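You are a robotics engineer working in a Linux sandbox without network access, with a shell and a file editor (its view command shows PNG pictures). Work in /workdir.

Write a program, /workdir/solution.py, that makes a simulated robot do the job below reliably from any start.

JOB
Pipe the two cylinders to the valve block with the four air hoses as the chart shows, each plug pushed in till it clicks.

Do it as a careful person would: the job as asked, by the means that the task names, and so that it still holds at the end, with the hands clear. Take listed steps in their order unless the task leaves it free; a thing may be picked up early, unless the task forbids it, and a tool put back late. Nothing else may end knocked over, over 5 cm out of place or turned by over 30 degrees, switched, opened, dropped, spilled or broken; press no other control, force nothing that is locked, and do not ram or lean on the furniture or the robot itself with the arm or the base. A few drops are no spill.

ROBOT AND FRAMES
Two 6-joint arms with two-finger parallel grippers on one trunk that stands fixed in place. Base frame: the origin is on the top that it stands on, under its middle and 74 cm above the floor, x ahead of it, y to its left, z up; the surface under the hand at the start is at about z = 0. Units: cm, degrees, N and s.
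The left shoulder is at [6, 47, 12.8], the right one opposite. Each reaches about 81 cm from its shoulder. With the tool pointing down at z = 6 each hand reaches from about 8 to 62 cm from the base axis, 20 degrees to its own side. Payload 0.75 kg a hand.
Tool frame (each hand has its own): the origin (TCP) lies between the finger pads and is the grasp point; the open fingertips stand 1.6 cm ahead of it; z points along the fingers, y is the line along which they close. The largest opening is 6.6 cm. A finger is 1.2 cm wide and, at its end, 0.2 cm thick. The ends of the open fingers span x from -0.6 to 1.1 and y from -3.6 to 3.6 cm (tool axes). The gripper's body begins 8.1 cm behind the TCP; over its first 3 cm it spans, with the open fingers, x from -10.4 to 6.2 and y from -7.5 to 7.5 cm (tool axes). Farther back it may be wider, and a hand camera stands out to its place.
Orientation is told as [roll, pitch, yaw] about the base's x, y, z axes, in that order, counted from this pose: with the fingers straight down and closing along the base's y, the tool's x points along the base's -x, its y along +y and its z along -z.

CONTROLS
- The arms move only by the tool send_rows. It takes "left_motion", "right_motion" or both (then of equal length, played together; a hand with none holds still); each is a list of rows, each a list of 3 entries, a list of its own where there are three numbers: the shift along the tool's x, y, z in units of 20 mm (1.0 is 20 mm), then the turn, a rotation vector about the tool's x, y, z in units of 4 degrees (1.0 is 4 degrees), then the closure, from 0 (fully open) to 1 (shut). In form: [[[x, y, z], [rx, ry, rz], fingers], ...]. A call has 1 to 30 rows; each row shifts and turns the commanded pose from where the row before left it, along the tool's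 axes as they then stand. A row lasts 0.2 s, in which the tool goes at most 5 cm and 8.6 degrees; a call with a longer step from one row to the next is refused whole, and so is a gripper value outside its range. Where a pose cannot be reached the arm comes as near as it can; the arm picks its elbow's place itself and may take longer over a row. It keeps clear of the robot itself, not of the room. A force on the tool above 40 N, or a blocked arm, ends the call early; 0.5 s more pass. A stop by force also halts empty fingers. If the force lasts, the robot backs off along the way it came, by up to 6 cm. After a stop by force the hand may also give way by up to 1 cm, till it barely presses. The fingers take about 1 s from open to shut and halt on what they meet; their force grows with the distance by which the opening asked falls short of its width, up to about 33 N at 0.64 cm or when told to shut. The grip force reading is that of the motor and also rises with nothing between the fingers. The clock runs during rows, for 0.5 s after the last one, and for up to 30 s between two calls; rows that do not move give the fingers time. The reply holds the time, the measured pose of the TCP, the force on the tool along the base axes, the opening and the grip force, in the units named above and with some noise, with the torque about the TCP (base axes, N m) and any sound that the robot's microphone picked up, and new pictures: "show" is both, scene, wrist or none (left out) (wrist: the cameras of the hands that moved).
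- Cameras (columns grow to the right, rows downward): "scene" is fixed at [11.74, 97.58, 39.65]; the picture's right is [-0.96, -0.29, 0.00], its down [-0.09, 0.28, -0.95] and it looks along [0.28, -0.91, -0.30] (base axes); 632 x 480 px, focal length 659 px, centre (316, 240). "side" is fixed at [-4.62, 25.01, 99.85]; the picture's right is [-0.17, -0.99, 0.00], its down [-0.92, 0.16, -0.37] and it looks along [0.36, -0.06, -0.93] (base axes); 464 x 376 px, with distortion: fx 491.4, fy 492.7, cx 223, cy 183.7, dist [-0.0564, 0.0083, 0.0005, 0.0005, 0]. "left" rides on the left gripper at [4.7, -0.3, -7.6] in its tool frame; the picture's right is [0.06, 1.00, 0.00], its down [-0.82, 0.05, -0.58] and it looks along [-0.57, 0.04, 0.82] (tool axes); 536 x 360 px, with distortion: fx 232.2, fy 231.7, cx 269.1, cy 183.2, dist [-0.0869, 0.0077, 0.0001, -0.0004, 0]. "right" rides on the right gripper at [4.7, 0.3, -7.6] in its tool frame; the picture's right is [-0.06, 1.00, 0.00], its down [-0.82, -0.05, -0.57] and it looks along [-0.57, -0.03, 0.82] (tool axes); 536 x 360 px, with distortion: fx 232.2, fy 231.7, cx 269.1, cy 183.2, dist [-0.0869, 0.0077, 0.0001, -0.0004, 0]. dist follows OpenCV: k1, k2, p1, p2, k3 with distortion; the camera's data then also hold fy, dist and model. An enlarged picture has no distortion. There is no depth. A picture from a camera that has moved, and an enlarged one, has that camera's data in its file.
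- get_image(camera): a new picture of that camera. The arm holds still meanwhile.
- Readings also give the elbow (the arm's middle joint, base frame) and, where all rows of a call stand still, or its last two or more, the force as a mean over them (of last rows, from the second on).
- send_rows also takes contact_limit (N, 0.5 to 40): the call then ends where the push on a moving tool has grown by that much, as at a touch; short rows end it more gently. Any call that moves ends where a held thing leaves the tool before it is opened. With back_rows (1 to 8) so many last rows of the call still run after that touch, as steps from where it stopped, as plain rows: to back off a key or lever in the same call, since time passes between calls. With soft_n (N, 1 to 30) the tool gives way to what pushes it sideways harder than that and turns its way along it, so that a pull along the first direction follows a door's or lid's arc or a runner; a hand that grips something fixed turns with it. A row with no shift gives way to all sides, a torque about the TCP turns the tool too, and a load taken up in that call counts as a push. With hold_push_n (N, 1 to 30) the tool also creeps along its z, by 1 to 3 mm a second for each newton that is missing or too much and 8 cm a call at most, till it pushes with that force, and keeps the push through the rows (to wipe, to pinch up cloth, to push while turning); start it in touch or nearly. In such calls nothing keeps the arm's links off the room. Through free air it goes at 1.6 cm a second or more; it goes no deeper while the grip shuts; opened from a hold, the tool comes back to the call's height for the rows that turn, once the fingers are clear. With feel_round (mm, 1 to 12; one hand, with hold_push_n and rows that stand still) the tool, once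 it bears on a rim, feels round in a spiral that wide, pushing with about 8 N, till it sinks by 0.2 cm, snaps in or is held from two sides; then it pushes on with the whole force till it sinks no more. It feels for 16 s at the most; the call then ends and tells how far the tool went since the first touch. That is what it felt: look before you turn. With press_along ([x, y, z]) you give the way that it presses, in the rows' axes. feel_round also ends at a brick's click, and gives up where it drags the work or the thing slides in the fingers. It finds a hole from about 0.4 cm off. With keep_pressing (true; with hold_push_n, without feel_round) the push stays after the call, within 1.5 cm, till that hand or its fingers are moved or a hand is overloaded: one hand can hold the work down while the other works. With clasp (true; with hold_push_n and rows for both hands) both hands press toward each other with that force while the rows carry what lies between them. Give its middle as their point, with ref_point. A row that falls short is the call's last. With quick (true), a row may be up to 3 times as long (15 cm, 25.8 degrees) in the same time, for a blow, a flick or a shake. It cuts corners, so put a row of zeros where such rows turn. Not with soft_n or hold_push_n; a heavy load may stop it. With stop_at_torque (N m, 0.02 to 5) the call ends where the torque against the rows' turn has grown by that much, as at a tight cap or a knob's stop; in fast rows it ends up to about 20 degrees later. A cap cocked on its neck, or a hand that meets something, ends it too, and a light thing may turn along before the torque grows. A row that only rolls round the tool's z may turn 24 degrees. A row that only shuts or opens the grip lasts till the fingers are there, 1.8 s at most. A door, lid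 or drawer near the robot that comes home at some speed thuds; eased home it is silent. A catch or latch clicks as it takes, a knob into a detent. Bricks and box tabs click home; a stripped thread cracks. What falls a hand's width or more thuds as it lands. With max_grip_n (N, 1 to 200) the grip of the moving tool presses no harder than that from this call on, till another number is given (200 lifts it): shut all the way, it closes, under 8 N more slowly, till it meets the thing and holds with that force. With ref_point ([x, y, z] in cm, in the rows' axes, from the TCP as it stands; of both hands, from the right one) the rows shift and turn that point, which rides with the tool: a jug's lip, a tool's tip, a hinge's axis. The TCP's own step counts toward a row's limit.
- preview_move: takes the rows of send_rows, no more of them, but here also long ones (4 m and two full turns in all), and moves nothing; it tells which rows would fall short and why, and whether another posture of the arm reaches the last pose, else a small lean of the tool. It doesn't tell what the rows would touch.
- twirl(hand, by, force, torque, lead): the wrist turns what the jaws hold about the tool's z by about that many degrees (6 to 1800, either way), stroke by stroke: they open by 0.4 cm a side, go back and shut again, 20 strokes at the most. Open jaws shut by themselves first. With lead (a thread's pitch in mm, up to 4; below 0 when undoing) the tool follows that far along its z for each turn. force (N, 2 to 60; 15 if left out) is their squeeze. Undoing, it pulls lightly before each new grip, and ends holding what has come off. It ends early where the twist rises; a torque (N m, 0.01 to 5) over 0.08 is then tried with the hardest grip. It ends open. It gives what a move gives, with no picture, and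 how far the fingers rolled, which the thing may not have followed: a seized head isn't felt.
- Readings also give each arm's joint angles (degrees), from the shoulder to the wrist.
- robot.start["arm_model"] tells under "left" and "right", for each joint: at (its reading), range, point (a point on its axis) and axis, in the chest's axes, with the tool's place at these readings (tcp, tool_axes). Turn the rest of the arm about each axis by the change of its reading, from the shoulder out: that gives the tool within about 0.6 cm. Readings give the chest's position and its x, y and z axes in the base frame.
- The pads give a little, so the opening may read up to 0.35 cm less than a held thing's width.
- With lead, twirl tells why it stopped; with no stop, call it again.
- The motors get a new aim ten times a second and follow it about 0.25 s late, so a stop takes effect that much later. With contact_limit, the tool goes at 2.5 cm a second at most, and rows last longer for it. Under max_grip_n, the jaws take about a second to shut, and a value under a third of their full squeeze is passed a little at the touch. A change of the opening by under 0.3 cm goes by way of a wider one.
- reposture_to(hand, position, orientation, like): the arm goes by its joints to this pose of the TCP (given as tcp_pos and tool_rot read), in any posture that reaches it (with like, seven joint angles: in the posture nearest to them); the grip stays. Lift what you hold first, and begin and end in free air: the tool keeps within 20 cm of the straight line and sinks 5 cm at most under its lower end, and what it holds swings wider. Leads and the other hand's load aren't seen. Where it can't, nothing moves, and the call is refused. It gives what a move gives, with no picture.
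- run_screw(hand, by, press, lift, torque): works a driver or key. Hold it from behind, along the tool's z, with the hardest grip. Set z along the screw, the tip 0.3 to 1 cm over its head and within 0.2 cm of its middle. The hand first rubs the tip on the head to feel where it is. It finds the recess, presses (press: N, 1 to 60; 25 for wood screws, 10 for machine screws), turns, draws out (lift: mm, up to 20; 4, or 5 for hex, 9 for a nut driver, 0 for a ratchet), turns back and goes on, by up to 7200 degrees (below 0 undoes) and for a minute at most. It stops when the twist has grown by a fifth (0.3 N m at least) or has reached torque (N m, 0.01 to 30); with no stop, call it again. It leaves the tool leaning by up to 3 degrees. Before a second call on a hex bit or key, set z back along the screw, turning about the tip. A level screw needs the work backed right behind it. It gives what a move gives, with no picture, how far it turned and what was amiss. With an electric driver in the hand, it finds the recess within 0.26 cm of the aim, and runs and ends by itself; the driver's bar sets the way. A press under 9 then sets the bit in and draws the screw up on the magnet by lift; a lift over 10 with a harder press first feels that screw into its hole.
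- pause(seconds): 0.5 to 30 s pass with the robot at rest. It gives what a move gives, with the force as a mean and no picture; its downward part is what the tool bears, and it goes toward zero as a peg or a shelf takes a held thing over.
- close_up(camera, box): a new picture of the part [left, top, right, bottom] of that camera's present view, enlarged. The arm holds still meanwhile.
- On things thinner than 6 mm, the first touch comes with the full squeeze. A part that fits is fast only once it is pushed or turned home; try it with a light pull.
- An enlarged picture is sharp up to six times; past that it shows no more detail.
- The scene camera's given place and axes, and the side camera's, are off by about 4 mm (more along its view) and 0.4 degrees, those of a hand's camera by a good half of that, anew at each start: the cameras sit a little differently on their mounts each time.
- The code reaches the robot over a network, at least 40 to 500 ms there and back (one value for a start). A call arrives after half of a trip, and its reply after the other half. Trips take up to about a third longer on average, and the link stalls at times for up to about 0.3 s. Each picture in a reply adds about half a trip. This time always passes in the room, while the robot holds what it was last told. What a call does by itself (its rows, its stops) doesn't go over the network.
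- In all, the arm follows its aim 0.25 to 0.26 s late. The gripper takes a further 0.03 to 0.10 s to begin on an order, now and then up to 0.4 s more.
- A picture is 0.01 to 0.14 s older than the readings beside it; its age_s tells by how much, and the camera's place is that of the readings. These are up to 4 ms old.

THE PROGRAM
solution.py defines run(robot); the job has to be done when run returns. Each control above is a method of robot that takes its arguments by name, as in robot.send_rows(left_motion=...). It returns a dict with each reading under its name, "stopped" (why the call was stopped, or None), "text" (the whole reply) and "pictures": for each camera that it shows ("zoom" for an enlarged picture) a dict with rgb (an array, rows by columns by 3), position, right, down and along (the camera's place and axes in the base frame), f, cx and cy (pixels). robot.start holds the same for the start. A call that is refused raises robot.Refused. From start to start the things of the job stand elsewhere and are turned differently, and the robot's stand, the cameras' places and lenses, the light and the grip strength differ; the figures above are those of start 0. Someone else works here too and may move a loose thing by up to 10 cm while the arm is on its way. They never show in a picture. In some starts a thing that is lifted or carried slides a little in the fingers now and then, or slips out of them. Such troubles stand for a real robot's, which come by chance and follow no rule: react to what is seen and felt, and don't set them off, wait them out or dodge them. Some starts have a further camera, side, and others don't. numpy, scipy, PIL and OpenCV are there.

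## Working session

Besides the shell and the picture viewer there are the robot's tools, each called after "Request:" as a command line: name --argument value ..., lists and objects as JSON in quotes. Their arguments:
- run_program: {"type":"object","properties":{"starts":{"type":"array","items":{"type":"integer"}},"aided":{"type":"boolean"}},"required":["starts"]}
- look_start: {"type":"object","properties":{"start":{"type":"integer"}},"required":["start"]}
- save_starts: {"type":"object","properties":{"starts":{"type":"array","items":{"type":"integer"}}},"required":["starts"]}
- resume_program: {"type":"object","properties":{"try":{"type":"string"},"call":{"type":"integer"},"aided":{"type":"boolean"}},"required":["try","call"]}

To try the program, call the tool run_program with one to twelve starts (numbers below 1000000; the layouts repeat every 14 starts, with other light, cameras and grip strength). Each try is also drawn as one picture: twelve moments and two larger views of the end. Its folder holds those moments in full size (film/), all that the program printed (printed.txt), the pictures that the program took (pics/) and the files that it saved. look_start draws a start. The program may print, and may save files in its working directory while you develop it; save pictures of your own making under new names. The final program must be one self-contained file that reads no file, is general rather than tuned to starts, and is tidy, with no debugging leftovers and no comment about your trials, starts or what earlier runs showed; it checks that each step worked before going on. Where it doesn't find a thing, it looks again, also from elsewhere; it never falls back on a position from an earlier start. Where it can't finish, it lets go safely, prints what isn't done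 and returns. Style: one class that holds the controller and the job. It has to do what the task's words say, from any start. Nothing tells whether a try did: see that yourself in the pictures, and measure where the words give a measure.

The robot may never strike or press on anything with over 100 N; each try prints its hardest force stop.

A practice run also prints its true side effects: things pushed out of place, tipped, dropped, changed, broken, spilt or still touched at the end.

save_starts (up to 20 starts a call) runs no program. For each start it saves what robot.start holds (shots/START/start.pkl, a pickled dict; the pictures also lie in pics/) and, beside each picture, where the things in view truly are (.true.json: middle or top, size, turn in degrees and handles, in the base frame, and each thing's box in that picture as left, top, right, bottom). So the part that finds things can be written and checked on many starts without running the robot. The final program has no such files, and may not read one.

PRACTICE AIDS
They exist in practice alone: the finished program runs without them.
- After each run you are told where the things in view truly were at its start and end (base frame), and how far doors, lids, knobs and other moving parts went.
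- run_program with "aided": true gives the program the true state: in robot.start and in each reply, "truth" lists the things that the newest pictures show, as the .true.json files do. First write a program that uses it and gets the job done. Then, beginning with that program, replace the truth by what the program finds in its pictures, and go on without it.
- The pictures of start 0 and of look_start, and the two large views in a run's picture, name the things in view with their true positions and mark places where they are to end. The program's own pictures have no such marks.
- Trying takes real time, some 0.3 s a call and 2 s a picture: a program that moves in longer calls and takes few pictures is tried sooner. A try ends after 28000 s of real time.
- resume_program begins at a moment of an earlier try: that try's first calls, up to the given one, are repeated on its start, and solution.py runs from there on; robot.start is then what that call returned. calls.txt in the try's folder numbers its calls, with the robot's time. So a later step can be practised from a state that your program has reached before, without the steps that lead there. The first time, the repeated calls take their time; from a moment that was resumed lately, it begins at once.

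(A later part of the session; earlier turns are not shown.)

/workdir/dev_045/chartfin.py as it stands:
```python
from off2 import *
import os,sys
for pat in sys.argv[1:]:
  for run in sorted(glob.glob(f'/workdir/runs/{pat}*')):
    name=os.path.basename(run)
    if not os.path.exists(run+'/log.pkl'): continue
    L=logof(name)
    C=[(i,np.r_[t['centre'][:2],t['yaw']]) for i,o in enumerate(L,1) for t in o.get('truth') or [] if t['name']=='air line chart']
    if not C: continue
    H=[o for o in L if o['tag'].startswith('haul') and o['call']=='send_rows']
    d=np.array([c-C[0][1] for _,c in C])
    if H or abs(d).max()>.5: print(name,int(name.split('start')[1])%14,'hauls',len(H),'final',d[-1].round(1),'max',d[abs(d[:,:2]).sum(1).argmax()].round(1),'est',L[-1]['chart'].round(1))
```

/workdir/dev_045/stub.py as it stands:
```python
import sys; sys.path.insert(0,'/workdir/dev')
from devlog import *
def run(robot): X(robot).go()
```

Request:
run_program --starts '[108,52,66,80,24,10,94,38,14,18,25,19]' --aided true

```text
start 108: the program ran to its end; ended at 156 s after 115 calls; force stops 0; side effects: none; picture: runs/048_start108/film.png
truly, at the start (base frame, cm): blue air hose middle [47.8, 4.8, 0.3]; blue hose plug middle [48.0, 25.8, 0.6], turned 179.0 degrees; blue hose plug middle [47.9, -16.2, 0.6], turned 0.0 degrees; yellow air hose middle [42.2, 22.7, 0.3]; yellow hose plug middle [47.0, 43.0, 0.6], turned -11.0 degrees; yellow hose plug middle [39.3, 2.1, 0.6], turned -178.0 degrees; red air hose middle [52.8, 20.4, 0.4]; red hose plug middle [55.3, 41.1, 0.7], turned 176.0 degrees; red hose plug middle [50.8, -0.3, 0.7], turned -4.0 degrees; black air hose middle [42.8, 23.5, 0.3]; black hose plug middle [41.9, 44.5, 0.6],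 turned 180.0 degrees; black hose plug middle [44.3, 2.7, 0.6], turned -4.0 degrees; plug-in relay middle [36.8, -22.8, 2.0], turned -90.0 degrees; red fuse middle [30.8, -22.8, 1.9], turned -90.0 degrees; plug-in relay middle [36.8, -27.6, 2.0], turned -90.0 degrees; yellow fuse middle [30.8, -27.6, 1.9], turned -90.0 degrees
truly, at the end (base frame, cm): blue air hose middle [49.3, 5.3, 0.3]; blue hose plug middle [48.6, 26.2, 0.7], turned 175.0 degrees; blue hose plug middle [51.8, -15.5, 0.7], turned 9.0 degrees; yellow air hose middle [41.1, 23.0, 0.4]; yellow hose plug middle [43.9, 43.7, 0.7], turned -1.0 degrees; yellow hose plug middle [38.4, 2.3, 0.6], turned -180.0 degrees; red air hose middle [45.1, 16.2, 0.5]; red hose plug middle [52.5, 30.9, 0.7], turned 121.0 degrees; red hose plug middle [41.7, 4.6, 0.7], turned -113.0 degrees; black air hose middle [41.0, 23.8, 0.3]; black hose plug middle [42.2, 44.7, 0.7], turned 0.0 degrees; black hose plug middle [39.8, 3.0, 0.7], turned -153.0 degrees; terminal plug middle [24.8, -34.0, 1.7], turned -90.0 degrees; power converter middle [30.8, -37.2, 1.8], turned -90.0 degrees; logic card middle [30.8, -32.4, 2.3], turned -90.0 degrees; plug-in relay middle [36.8, -37.2, 2.0], turned -90.0 degrees
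DONE

start 52: the program ran to its end; ended at 137 s after 107 calls; force stops 0; side effects: none; picture: runs/048_start52/film.png
truly, at the start (base frame, cm): blue air hose middle [47.8, 4.8, 0.3]; blue hose plug middle [47.9, 25.8, 0.6], turned 179.0 degrees; blue hose plug middle [47.9, -16.2, 0.6], turned 0.0 degrees; yellow air hose middle [42.2, 22.7, 0.3]; yellow hose plug middle [47.0, 43.0, 0.6], turned -11.0 degrees; yellow hose plug middle [39.3, 2.1, 0.6], turned -178.0 degrees; red air hose middle [52.8, 20.4, 0.4]; red hose plug middle [55.3, 41.1, 0.7], turned 176.0 degrees; red hose plug middle [50.8, -0.2, 0.7], turned -4.0 degrees; black air hose middle [42.8, 23.6, 0.3]; black hose plug middle [41.9, 44.5, 0.6], turned 180.0 degrees; black hose plug middle [44.3, 2.7, 0.6], turned -4.0 degrees; red fuse middle [30.8, -22.8, 1.9], turned -90.0 degrees; plug-in relay middle [36.8, -22.8, 2.0], turned -90.0 degrees; terminal plug middle [24.8, -26.0, 1.7], turned -90.0 degrees; yellow fuse middle [30.8, -27.6, 1.9], turned -90.0 degrees
truly, at the end (base frame, cm): blue air hose middle [48.2, 5.8, 0.3]; blue hose plug middle [48.4, 26.5, 0.7], turned 172.0 degrees; blue hose plug middle [53.2, -14.2, 0.7], turned 22.0 degrees; yellow air hose middle [43.4, 28.5, 0.4]; yellow hose plug middle [48.9, 48.7, 0.7], turned -26.0 degrees; yellow hose plug middle [39.2, 7.9, 0.7], turned 171.0 degrees; red air hose middle [44.8, 16.2, 0.9]; red hose plug middle [52.4, 31.4, 0.7], turned 124.0 degrees; red hose plug middle [42.1, 1.2, 0.7], turned -74.0 degrees; black air hose middle [41.8, 24.1, 0.3]; black hose plug middle [43.3, 45.0, 0.7], turned 175.0 degrees; black hose plug middle [38.9, 3.3, 0.7], turned -16.0 degrees; terminal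 plug middle [24.8, -34.0, 1.7], turned -90.0 degrees; power converter middle [30.8, -37.2, 1.8], turned -90.0 degrees; logic card middle [30.8, -32.4, 2.3], turned -90.0 degrees; plug-in relay middle [36.8, -37.2, 2.0], turned -90.0 degrees
DONE

start 66: the program ran to its end; ended at 142 s after 105 calls; force stops 0; side effects: none; picture: runs/048_start66/film.png
truly, at the start (base frame, cm): blue air hose middle [47.8, 4.8, 0.3]; blue hose plug middle [47.9, 25.8, 0.6], turned 179.0 degrees; blue hose plug middle [47.9, -16.2, 0.6], turned 0.0 degrees; yellow air hose middle [42.2, 22.7, 0.3]; yellow hose plug middle [47.0, 43.0, 0.6], turned -11.0 degrees; yellow hose plug middle [39.3, 2.1, 0.6], turned -178.0 degrees; red air hose middle [52.8, 20.4, 0.4]; red hose plug middle [55.3, 41.1, 0.7], turned 176.0 degrees; red hose plug middle [50.8, -0.2, 0.7], turned -4.0 degrees; black air hose middle [42.8, 23.6, 0.3]; black hose plug middle [41.9, 44.5, 0.6], turned 180.0 degrees; black hose plug middle [44.3, 2.7, 0.6], turned -4.0 degrees; plug-in relay middle [36.8, -22.8, 2.0], turned -90.0 degrees; red fuse middle [30.8, -22.8, 1.9], turned -90.0 degrees; plug-in relay middle [36.8, -27.6, 2.0], turned -90.0 degrees; yellow fuse middle [30.8, -27.6, 1.9], turned -90.0 degrees
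truly, at the end (base frame, cm): blue air hose middle [50.0, 6.4, 0.3]; blue hose plug middle [48.6, 27.1, 0.7], turned -5.0 degrees; blue hose plug middle [57.2, -12.8, 0.7], turned -148.0 degrees; yellow air hose middle [41.4, 23.1, 0.4]; yellow hose plug middle [43.9, 43.8, 0.7], turned -1.0 degrees; yellow hose plug middle [38.5, 2.4, 0.6], turned 179.0 degrees; red air hose middle [45.0, 17.5, 1.2]; red hose plug middle [43.0, 36.9, 0.8], turned -158.0 degrees; red hose plug middle [41.5, 6.2, 0.7], turned -128.0 degrees; black air hose middle [41.4, 24.1, 0.3]; black hose plug middle [42.1, 45.0, 0.7], turned -4.0 degrees; black hose plug middle [39.8, 3.2, 0.7], turned 6.0 degrees; terminal plug middle [24.8, -34.0, 1.7], turned -90.0 degrees; power converter middle [30.8, -37.2, 1.8], turned -90.0 degrees; logic card middle [30.8, -32.4, 2.3], turned -90.0 degrees; plug-in relay middle [36.8, -37.2, 2.0], turned -90.0 degrees
DONE

start 80: the program ran to its end; ended at 141 s after 107 calls; force stops 0; side effects: none; picture: runs/048_start80/film.png
truly, at the start (base frame, cm): blue air hose middle [47.8, 4.8, 0.3]; blue hose plug middle [48.0, 25.8, 0.6], turned 179.0 degrees; blue hose plug middle [47.9, -16.2, 0.6], turned 0.0 degrees; yellow air hose middle [42.2, 22.7, 0.3]; yellow hose plug middle [47.0, 43.0, 0.6], turned -11.0 degrees; yellow hose plug middle [39.3, 2.1, 0.6], turned -178.0 degrees; red air hose middle [52.8, 20.4, 0.4]; red hose plug middle [55.3, 41.1, 0.7], turned 176.0 degrees; red hose plug middle [50.8, -0.3, 0.7], turned -4.0 degrees; black air hose middle [42.8, 23.5, 0.3]; black hose plug middle [41.9, 44.5, 0.6], turned 180.0 degrees; black hose plug middle [44.3, 2.7, 0.6], turned -4.0 degrees; plug-in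 relay middle [36.8, -37.2, 2.0], turned -90.0 degrees; relay unit chassis middle [35.3, -56.0, 4.1], turned -90.0 degrees; power converter middle [30.8, -37.2, 1.8], turned -90.0 degrees; plug-in relay middle [36.8, -32.4, 2.0], turned -90.0 degrees
truly, at the end (base frame, cm): blue air hose middle [46.7, 5.0, 0.3]; blue hose plug middle [47.9, 25.8, 0.7], turned 177.0 degrees; blue hose plug middle [47.8, -15.8, 0.7], turned 5.0 degrees; yellow air hose middle [40.6, 22.9, 0.3]; yellow hose plug middle [45.3, 43.3, 0.7], turned -15.0 degrees; yellow hose plug middle [39.0, 2.2, 0.7], turned -175.0 degrees; red air hose middle [45.4, 17.2, 1.2]; red hose plug middle [42.9, 36.5, 0.8], turned -158.0 degrees; red hose plug middle [42.4, 5.8, 0.8], turned -126.0 degrees; black air hose middle [40.0, 24.1, 0.3]; black hose plug middle [37.0, 44.8, 0.7], turned -168.0 degrees; black hose plug middle [40.9, 3.2, 0.7], turned 4.0 degrees; terminal plug middle [24.8, -34.0, 1.7], turned -90.0 degrees; power converter middle [30.8, -37.2, 1.8], turned -90.0 degrees; logic card middle [30.8, -32.4, 2.3], turned -90.0 degrees; plug-in relay middle [36.8, -37.2, 2.0], turned -90.0 degrees
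DONE

start 24: the program ran to its end; ended at 146 s after 123 calls; force stops 0; side effects: none; picture: runs/048_start24/film.png
truly, at the start (base frame, cm): blue air hose middle [47.8, 4.8, 0.3]; blue hose plug middle [48.0, 25.8, 0.6], turned 179.0 degrees; blue hose plug middle [47.9, -16.2, 0.6], turned 0.0 degrees; yellow air hose middle [42.2, 22.7, 0.3]; yellow hose plug middle [47.0, 43.0, 0.6], turned -11.0 degrees; yellow hose plug middle [39.3, 2.1, 0.6], turned -178.0 degrees; red air hose middle [52.8, 20.4, 0.4]; red hose plug middle [55.3, 41.1, 0.7], turned 176.0 degrees; red hose plug middle [50.8, -0.3, 0.7], turned -4.0 degrees; black air hose middle [42.8, 23.5, 0.3]; black hose plug middle [41.9, 44.5, 0.6], turned 180.0 degrees; black hose plug middle [44.3, 2.7, 0.6], turned -4.0 degrees; plug-in relay middle [36.8, -37.2, 2.0], turned -90.0 degrees; relay unit chassis middle [35.3, -56.0, 4.1], turned -90.0 degrees; power converter middle [30.8, -37.2, 1.8], turned -90.0 degrees; plug-in relay middle [36.8, -32.4, 2.0], turned -90.0 degrees
truly, at the end (base frame, cm): blue air hose middle [47.1, 5.5, 0.3]; blue hose plug middle [48.0, 26.4, 0.7], turned 171.0 degrees; blue hose plug middle [47.9, -15.5, 0.7], turned 2.0 degrees; yellow air hose middle [41.3, 22.8, 0.4]; yellow hose plug middle [45.5, 43.3, 0.7], turned -13.0 degrees; yellow hose plug middle [38.5, 2.1, 0.7], turned -179.0 degrees; red air hose middle [48.5, 17.2, 1.0]; red hose plug middle [47.5, 34.5, 0.7], turned -104.0 degrees; red hose plug middle [42.9, 0.4, 0.7], turned -64.0 degrees; black air hose middle [42.1, 23.9, 0.3]; black hose plug middle [43.1, 44.9, 0.7], turned -5.0 degrees; black hose plug middle [42.0, 2.9, 0.7], turned -1.0 degrees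; terminal plug middle [24.8, -34.0, 1.7], turned -90.0 degrees; power converter middle [30.8, -37.2, 1.8], turned -90.0 degrees; logic card middle [30.8, -32.4, 2.3], turned -90.0 degrees; plug-in relay middle [36.8, -37.2, 2.0], turned -90.0 degrees
DONE

start 10: the program ran to its end; ended at 142 s after 107 calls; force stops 0; side effects: none; picture: runs/048_start10/film.png
truly, at the start (base frame, cm): blue air hose middle [47.8, 4.8, 0.3]; blue hose plug middle [47.9, 25.8, 0.6], turned 179.0 degrees; blue hose plug middle [47.9, -16.2, 0.6], turned 0.0 degrees; yellow air hose middle [42.2, 22.7, 0.3]; yellow hose plug middle [47.0, 43.0, 0.6], turned -11.0 degrees; yellow hose plug middle [39.3, 2.1, 0.6], turned -178.0 degrees; red air hose middle [52.8, 20.4, 0.4]; red hose plug middle [55.3, 41.1, 0.7], turned 176.0 degrees; red hose plug middle [50.8, -0.2, 0.7], turned -4.0 degrees; black air hose middle [42.8, 23.6, 0.3]; black hose plug middle [41.9, 44.5, 0.6], turned 180.0 degrees; black hose plug middle [44.3, 2.7, 0.6], turned -4.0 degrees; red fuse middle [30.8, -22.8, 1.9], turned -90.0 degrees; plug-in relay middle [36.8, -22.8, 2.0], turned -90.0 degrees; terminal plug middle [24.8, -26.0, 1.7], turned -90.0 degrees; yellow fuse middle [30.8, -27.6, 1.9], turned -90.0 degrees
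truly, at the end (base frame, cm): blue air hose middle [47.8, 6.3, 0.3]; blue hose plug middle [48.5, 27.1, 0.7], turned 174.0 degrees; blue hose plug middle [50.8, -14.3, 0.7], turned 12.0 degrees; yellow air hose middle [41.4, 22.8, 0.4]; yellow hose plug middle [45.0, 43.3, 0.7], turned -6.0 degrees; yellow hose plug middle [38.7, 2.0, 0.6], turned 179.0 degrees; red air hose middle [44.4, 17.5, 0.6]; red hose plug middle [43.8, 37.3, 0.8], turned -179.0 degrees; red hose plug middle [41.3, 6.3, 0.7], turned -126.0 degrees; black air hose middle [41.4, 24.4, 0.3]; black hose plug middle [43.1, 45.3, 0.7], turned -7.0 degrees; black hose plug middle [40.0, 3.5, 0.6], turned -175.0 degrees; terminal plug middle [24.8, -34.0, 1.7], turned -90.0 degrees; power converter middle [30.8, -37.2, 1.8], turned -90.0 degrees; logic card middle [30.8, -32.4, 2.3], turned -90.0 degrees; plug-in relay middle [36.8, -37.2, 2.0], turned -90.0 degrees
DONE

start 94: the program ran to its end; ended at 146 s after 107 calls; force stops 0; side effects: none; picture: runs/048_start94/film.png
truly, at the start (base frame, cm): blue air hose middle [47.8, 4.8, 0.3]; blue hose plug middle [47.9, 25.8, 0.6], turned 179.0 degrees; blue hose plug middle [47.9, -16.2, 0.6], turned 0.0 degrees; yellow air hose middle [42.2, 22.7, 0.3]; yellow hose plug middle [47.0, 43.0, 0.6], turned -11.0 degrees; yellow hose plug middle [39.3, 2.1, 0.6], turned -178.0 degrees; red air hose middle [52.8, 20.4, 0.4]; red hose plug middle [55.3, 41.1, 0.7], turned 176.0 degrees; red hose plug middle [50.8, -0.2, 0.7], turned -4.0 degrees; black air hose middle [42.8, 23.6, 0.3]; black hose plug middle [41.9, 44.5, 0.6], turned 180.0 degrees; black hose plug middle [44.3, 2.7, 0.6], turned -4.0 degrees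; red fuse middle [30.8, -22.8, 1.9], turned -90.0 degrees; plug-in relay middle [36.8, -22.8, 2.0], turned -90.0 degrees; terminal plug middle [24.8, -26.0, 1.7], turned -90.0 degrees; yellow fuse middle [30.8, -27.6, 1.9], turned -90.0 degrees
truly, at the end (base frame, cm): blue air hose middle [48.7, 5.9, 0.3]; blue hose plug middle [47.1, 26.6, 0.7], turned -8.0 degrees; blue hose plug middle [54.5, -14.1, 0.7], turned -158.0 degrees; yellow air hose middle [41.5, 22.8, 0.3]; yellow hose plug middle [46.0, 43.2, 0.7], turned -9.0 degrees; yellow hose plug middle [38.4, 2.2, 0.6], turned -180.0 degrees; red air hose middle [46.8, 17.6, 1.4]; red hose plug middle [43.8, 36.4, 0.8], turned -147.0 degrees; red hose plug middle [41.7, 5.9, 0.7], turned -117.0 degrees; black air hose middle [41.3, 24.0, 0.3]; black hose plug middle [42.7, 44.9, 0.7], turned -4.0 degrees; black hose plug middle [39.7, 3.2, 0.6], turned -174.0 degrees; terminal plug middle [24.8, -34.0, 1.7], turned -90.0 degrees; power converter middle [30.8, -37.2, 1.8], turned -90.0 degrees; logic card middle [30.8, -32.4, 2.3], turned -90.0 degrees; plug-in relay middle [36.8, -37.2, 2.0], turned -90.0 degrees
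DONE

start 38: the program ran to its end; ended at 157 s after 97 calls; force stops 0; side effects: none; picture: runs/048_start38/film.png
truly, at the start (base frame, cm): blue air hose middle [47.8, 4.8, 0.3]; blue hose plug middle [48.0, 25.8, 0.6], turned 179.0 degrees; blue hose plug middle [47.9, -16.2, 0.6], turned 0.0 degrees; yellow air hose middle [42.2, 22.7, 0.3]; yellow hose plug middle [47.0, 43.0, 0.6], turned -11.0 degrees; yellow hose plug middle [39.3, 2.1, 0.6], turned -178.0 degrees; red air hose middle [52.8, 20.4, 0.4]; red hose plug middle [55.3, 41.1, 0.7], turned 176.0 degrees; red hose plug middle [50.8, -0.3, 0.7], turned -4.0 degrees; black air hose middle [42.8, 23.5, 0.3]; black hose plug middle [41.9, 44.5, 0.6], turned 180.0 degrees; black hose plug middle [44.3, 2.7, 0.6], turned -4.0 degrees; red fuse middle [30.8, -22.8, 1.9], turned -90.0 degrees; plug-in relay middle [36.8, -22.8, 2.0], turned -90.0 degrees; terminal plug middle [24.8, -26.0, 1.7], turned -90.0 degrees; yellow fuse middle [30.8, -27.6, 1.9], turned -90.0 degrees
truly, at the end (base frame, cm): blue air hose middle [48.9, 5.5, 0.3]; blue hose plug middle [48.1, 26.4, 0.7], turned 172.0 degrees; blue hose plug middle [51.8, -15.3, 0.7], turned 8.0 degrees; yellow air hose middle [41.7, 23.3, 0.4]; yellow hose plug middle [45.1, 43.9, 0.7], turned -5.0 degrees; yellow hose plug middle [38.5, 2.6, 0.6], turned 179.0 degrees; red air hose middle [47.3, 18.1, 1.3]; red hose plug middle [43.8, 36.8, 0.8], turned -135.0 degrees; red hose plug middle [41.5, 5.7, 0.8], turned -116.0 degrees; black air hose middle [41.6, 23.8, 0.3]; black hose plug middle [42.8, 44.7, 0.7], turned -3.0 degrees; black hose plug middle [39.8, 2.9, 0.7], turned 175.0 degrees; terminal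 plug middle [24.8, -34.0, 1.7], turned -90.0 degrees; power converter middle [30.8, -37.2, 1.8], turned -90.0 degrees; logic card middle [30.8, -32.4, 2.3], turned -90.0 degrees; plug-in relay middle [36.8, -37.2, 2.0], turned -90.0 degrees
DONE

start 14: the program ran to its end; ended at 135 s after 113 calls; force stops 0; side effects: none; picture: runs/048_start14/film.png
truly, at the start (base frame, cm): blue air hose middle [42.6, 6.4, 0.3]; blue hose plug middle [43.2, 27.4, 0.6], turned 179.0 degrees; blue hose plug middle [42.2, -14.5, 0.6], turned 0.0 degrees; yellow air hose middle [38.0, 21.1, 0.3]; yellow hose plug middle [39.2, 42.0, 0.6], turned -4.0 degrees; yellow hose plug middle [36.8, 0.2, 0.6], turned 177.0 degrees; red air hose middle [48.9, 21.5, 0.4]; red hose plug middle [51.7, 42.2, 0.7], turned -12.0 degrees; red hose plug middle [46.3, 0.8, 0.6], turned 175.0 degrees; black air hose middle [41.3, 12.7, 0.5]; black hose plug middle [40.7, 33.6, 0.6], turned -180.0 degrees; black hose plug middle [45.4, -7.7, 0.6], turned 19.0 degrees; plug-in relay middle [31.8, -22.8, 2.0], turned -90.0 degrees; red fuse middle [25.8, -22.8, 1.9], turned -90.0 degrees; plug-in relay middle [31.8, -27.6, 2.0], turned -90.0 degrees; terminal plug middle [19.8, -26.0, 1.7], turned -90.0 degrees
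truly, at the end (base frame, cm): blue air hose middle [42.5, 6.1, 0.3]; blue hose plug middle [43.0, 27.1, 0.7], turned -2.0 degrees; blue hose plug middle [42.1, -14.8, 0.7], turned -1.0 degrees; yellow air hose middle [38.1, 21.1, 0.3]; yellow hose plug middle [39.0, 42.0, 0.6], turned -1.0 degrees; yellow hose plug middle [36.8, 0.1, 0.7], turned 177.0 degrees; red air hose middle [44.1, 19.0, 1.1]; red hose plug middle [40.5, 37.4, 0.7], turned 14.0 degrees; red hose plug middle [40.4, 1.3, 1.1], turned -160.0 degrees; black air hose middle [41.1, 12.4, 0.4]; black hose plug middle [40.1, 33.3, 0.7], turned 0.0 degrees; black hose plug middle [44.7, -8.2, 0.7], turned -161.0 degrees; power converter middle [25.8, -37.2, 1.8], turned -90.0 degrees; plug-in relay middle [31.8, -37.2, 2.0], turned -90.0 degrees; logic card middle [25.8, -32.4, 2.3], turned -90.0 degrees; terminal plug middle [19.8, -34.0, 1.7], turned -90.0 degrees
DONE

start 18: the program ran to its end; ended at 138 s after 102 calls; force stops 0; side effects: none; picture: runs/048_start18/film.png
truly, at the start (base frame, cm): blue air hose middle [41.7, 24.6, 0.5]; blue hose plug middle [38.7, 45.0, 0.7], turned 14.0 degrees; blue hose plug middle [38.8, 4.2, 0.7], turned 168.0 degrees; yellow air hose middle [39.7, 7.8, 0.4]; yellow hose plug middle [34.8, 27.7, 0.6], turned 25.0 degrees; yellow hose plug middle [40.5, -13.1, 0.6], turned -179.0 degrees; red air hose middle [47.7, 21.3, 0.4]; red hose plug middle [50.6, 42.0, 0.7], turned 176.0 degrees; red hose plug middle [45.5, 0.6, 0.6], turned -5.0 degrees; black air hose middle [38.0, 13.6, 0.4]; black hose plug middle [46.9, 32.2, 0.7], turned 147.0 degrees; black hose plug middle [36.0, -6.7, 0.6], turned 7.0 degrees; plug-in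 relay middle [31.8, -22.8, 2.0], turned -90.0 degrees; red fuse middle [25.8, -22.8, 1.9], turned -90.0 degrees; plug-in relay middle [31.8, -27.6, 2.0], turned -90.0 degrees; yellow fuse middle [25.8, -27.6, 1.9], turned -90.0 degrees
truly, at the end (base frame, cm): blue air hose middle [40.6, 25.0, 0.5]; blue hose plug middle [38.4, 45.4, 0.7], turned 17.0 degrees; blue hose plug middle [35.4, 5.4, 0.7], turned 155.0 degrees; yellow air hose middle [39.3, 7.6, 0.4]; yellow hose plug middle [36.0, 28.2, 0.7], turned 11.0 degrees; yellow hose plug middle [40.2, -13.4, 0.7], turned 180.0 degrees; red air hose middle [42.5, 18.0, 0.9]; red hose plug middle [44.0, 36.0, 0.6], turned 13.0 degrees; red hose plug middle [40.9, 2.2, 0.8], turned -110.0 degrees; black air hose middle [37.1, 14.6, 0.5]; black hose plug middle [42.6, 34.8, 0.6], turned 171.0 degrees; black hose plug middle [33.5, -5.9, 0.6], turned 0.0 degrees; power converter middle [25.8, -37.2, 1.8], turned -90.0 degrees; logic card middle [25.8, -32.4, 2.3], turned -90.0 degrees; plug-in relay middle [31.8, -37.2, 2.0], turned -90.0 degrees; terminal plug middle [19.8, -34.0, 1.7], turned -90.0 degrees
DONE

start 25: the program ran to its end; ended at 140 s after 94 calls; force stops 0; side effects: none; picture: runs/048_start25/film.png
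truly, at the start (base frame, cm): blue air hose middle [44.1, 6.8, 0.3]; blue hose plug middle [43.0, 27.7, 0.6], turned -177.0 degrees; blue hose plug middle [45.4, -14.2, 0.6], turned 3.0 degrees; yellow air hose middle [35.5, 14.9, 1.4]; yellow hose plug middle [31.8, 34.9, 1.9], turned -104.0 degrees; yellow hose plug middle [36.7, -5.9, 0.6], turned 0.0 degrees; red air hose middle [47.7, 21.4, 0.4]; red hose plug middle [50.2, 42.1, 0.7], turned -16.0 degrees; red hose plug middle [45.5, 0.7, 0.7], turned 173.0 degrees; black air hose middle [38.0, 23.2, 0.3]; black hose plug middle [36.0, 44.1, 0.6], turned -171.0 degrees; black hose plug middle [40.0, 2.3, 0.6], turned 5.0 degrees; plug-in relay middle [31.8, -37.2, 2.0], turned -90.0 degrees; relay unit chassis middle [30.3, -56.0, 4.1], turned -90.0 degrees; plug-in relay middle [31.8, -32.4, 2.0], turned -90.0 degrees; power converter middle [25.8, -37.2, 1.8], turned -90.0 degrees
truly, at the end (base frame, cm): blue air hose middle [43.9, 7.6, 0.3]; blue hose plug middle [43.1, 28.5, 0.7], turned -3.0 degrees; blue hose plug middle [45.2, -13.4, 0.7], turned -172.0 degrees; yellow air hose middle [33.2, 14.9, 1.3]; yellow hose plug middle [32.6, 35.4, 1.8], turned -171.0 degrees; yellow hose plug middle [37.2, -5.2, 0.7], turned 26.0 degrees; red air hose middle [43.5, 16.0, 1.2]; red hose plug middle [46.5, 35.3, 0.7], turned -178.0 degrees; red hose plug middle [35.2, 4.8, 0.7], turned -111.0 degrees; black air hose middle [33.5, 22.9, 0.6]; black hose plug middle [33.8, 43.8, 0.7], turned 1.0 degrees; black hose plug middle [34.5, 2.1, 0.7], turned 159.0 degrees; power converter middle [25.8, -37.2, 1.8], turned -90.0 degrees; logic card middle [25.8, -32.4, 2.3], turned -90.0 degrees; plug-in relay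 middle [31.8, -37.2, 2.0], turned -90.0 degrees; terminal plug middle [19.8, -34.0, 1.7], turned -90.0 degrees
DONE

start 19: the program ran to its end; ended at 148 s after 82 calls; force stops 0; side effects: none; picture: runs/048_start19/film.png
truly, at the start (base frame, cm): blue air hose middle [47.0, 8.8, 0.4]; blue hose plug middle [42.5, 29.0, 0.6], turned -158.0 degrees; blue hose plug middle [52.3, -11.0, 0.7], turned 14.0 degrees; yellow air hose middle [36.9, 22.0, 0.3]; yellow hose plug middle [37.1, 43.0, 0.6], turned -1.0 degrees; yellow hose plug middle [36.5, 1.0, 0.6], turned 179.0 degrees; red air hose middle [46.2, 20.1, 0.3]; red hose plug middle [45.8, 41.0, 0.6], turned 2.0 degrees; red hose plug middle [46.4, -0.9, 0.6], turned -179.0 degrees; black air hose middle [40.4, 20.5, 0.3]; black hose plug middle [40.6, 41.4, 0.7], turned 179.0 degrees; black hose plug middle [40.1, -0.5, 0.7], turned -1.0 degrees; plug-in relay middle [31.8, -37.2, 2.0], turned -90.0 degrees; relay unit chassis middle [30.3, -56.0, 4.1], turned -90.0 degrees; plug-in relay middle [31.8, -32.4, 2.0], turned -90.0 degrees; power converter middle [25.8, -37.2, 1.8], turned -90.0 degrees
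truly, at the end (base frame, cm): blue air hose middle [44.4, 9.4, 2.0]; blue hose plug middle [40.8, 4.4, 0.7], turned -1.0 degrees; blue hose plug middle [47.6, -0.2, 0.7], turned 60.0 degrees; yellow air hose middle [36.8, 22.0, 0.3]; yellow hose plug middle [37.2, 43.0, 0.7], turned -1.0 degrees; yellow hose plug middle [36.5, 1.0, 0.7], turned -178.0 degrees; red air hose middle [45.9, 20.3, 0.3]; red hose plug middle [45.9, 41.3, 0.7], turned 2.0 degrees; red hose plug middle [43.2, -0.4, 0.7], turned 163.0 degrees; black air hose middle [39.7, 20.3, 0.3]; black hose plug middle [40.6, 41.3, 0.7], turned 175.0 degrees; black hose plug middle [40.0, -0.6, 0.7], turned 6.0 degrees; power converter middle [25.8, -37.2, 1.8], turned -90.0 degrees; plug-in relay middle [31.8, -37.2, 2.0], turned -90.0 degrees; logic card middle [25.8, -32.4, 2.3], turned -90.0 degrees; terminal plug middle [19.8, -34.0, 1.7], turned -90.0 degrees
DONE
```

```bash
cd /workdir/dev; python chartfin.py 048; rm -rf /workdir/dev_048; cp -r /workdir/dev /workdir/dev_048; cp stub.py ../solution.py; cat fin.py; cat ev.py; df -h /workdir | tail -1
```

```text
048_start10 10 hauls 39 final [ 1.5  0.1 -2. ] max [-2.2  3.8  5. ] est [26.4  0.5 -1.8]
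048_start108 10 hauls 45 final [ 1.6  0.2 -2. ] max [-2.5  4.   5. ] est [26.6  0.5 -1.5]
048_start14 0 hauls 45 final [-0.2 -0.3 -1. ] max [-3.   2.5  5. ] est [24.8 -0.2 -1.1]
048_start18 4 hauls 35 final [ 0.2  0.1 -3. ] max [-2.7  2.5  4. ] est [25.2  0.7 -3. ]
048_start19 5 hauls 9 final [-0.1  0.1  5. ] max [0.6 0.8 1. ] est [25.  -0.7  5.2]
048_start24 10 hauls 51 final [ 1.4  0.5 -2. ] max [-2.1  3.9  4. ] est [26.5  0.8 -1.8]
048_start25 11 hauls 30 final [-1.7  0.6 -1. ] max [-3.1  1.9  4. ] est [23.4  0.6 -0.8]
048_start38 10 hauls 31 final [ 1.5  0.  -1. ] max [-2.1  3.2  6. ] est [26.6  0.2 -1.1]
048_start52 10 hauls 39 final [ 1.4  0.2 -2. ] max [-2.1  3.8  4. ] est [26.4  0.5 -1.8]
048_start66 10 hauls 37 final [ 1.3 -0.1 -2. ] max [-2.   3.8  4. ] est [26.3  0.2 -1.7]
048_start80 10 hauls 37 final [ 1.5  0.5 -2. ] max [-2.1  3.9  5. ] est [26.6  0.8 -1.6]
048_start94 10 hauls 39 final [ 1.5  0.3 -2. ] max [-2.4  4.1  5. ] est [26.5  0.5 -1.7]
from off2 import *
import os
ROW={1:18.3,6:18.3,12:18.3,2:28.3,7:28.3,9:28.3,10:28.3}
def final(run):
    n=int(run.split('start')[1]);row=ROW.get(n%14,23.3);L=logof(run);st={}
    for o in L[-14:]:
        for t in o.get('truth') or []:
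            if 'hose plug' in t['name']:
                c=np.array(t['centre'])-[row,15,0]
                for p,xy in PORTS.items():
                    if np.hypot(*(c[:2]-xy))<1.2: st[p]=(t['name'][:3],c[2],t['tilt'],c[:2]-xy)
    return st
if __name__=='__main__':
  for pat in sys.argv[1:]:
    for run in sorted(glob.glob(f'/workdir/runs/{pat}*')):
        run=os.path.basename(run)
        if not os.path.exists(f'/workdir/runs/{run}/log.pkl'): continue
        st=final(run);print(run,' | '.join(f"{p} {st[p][0]} {st[p][1]:.1f} {st[p][2]}" if p in st else p+' -' for p in PORTS))
import sys,re,glob
for pat in sys.argv[1:]:
  for run in sorted(glob.glob(f'/workdir/runs/{pat}*')):
    print('\n==',run[14:],end='');n='';chk=None
    for l in open(run+'/trace.txt'):
        l=l.rstrip()
        m=re.match(r'(\d+) ',l)
        if m:n=m.group(1)
        if 'TROUBLE' in l: print(f'\n  {n} !',l[14:110],end='')
        elif m and re.search(r'pop|thud|passed its',l): print(f'\n  ',' '.join(l.split()[:2]),l[l.index('['):l.index(']')+1],l[l.rindex('['):][:30] if 'heard' in l else 'FORCE',end='')
        elif 'RESULT' in l: print(f' {n}:{l[13:l.index("[")].replace(" True ","+").replace(" False ","-")}',end='')
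        elif re.search('> (edge|catch|hold) ',l): print(f' {n}{re.sub(r"(\.\d)\d+",r"\1",l[4:])[:40]}',end='')
        elif '> check' in l and not '[1. 1. 1. 1. 1. 1. 1.]' in l:
            p=l[12:l.index('[')]
            if p!=chk: print(f' {n}?{p}',end='')
            chk=p
print()
/dev/vda        252G  4.2G   78G   6% /
```

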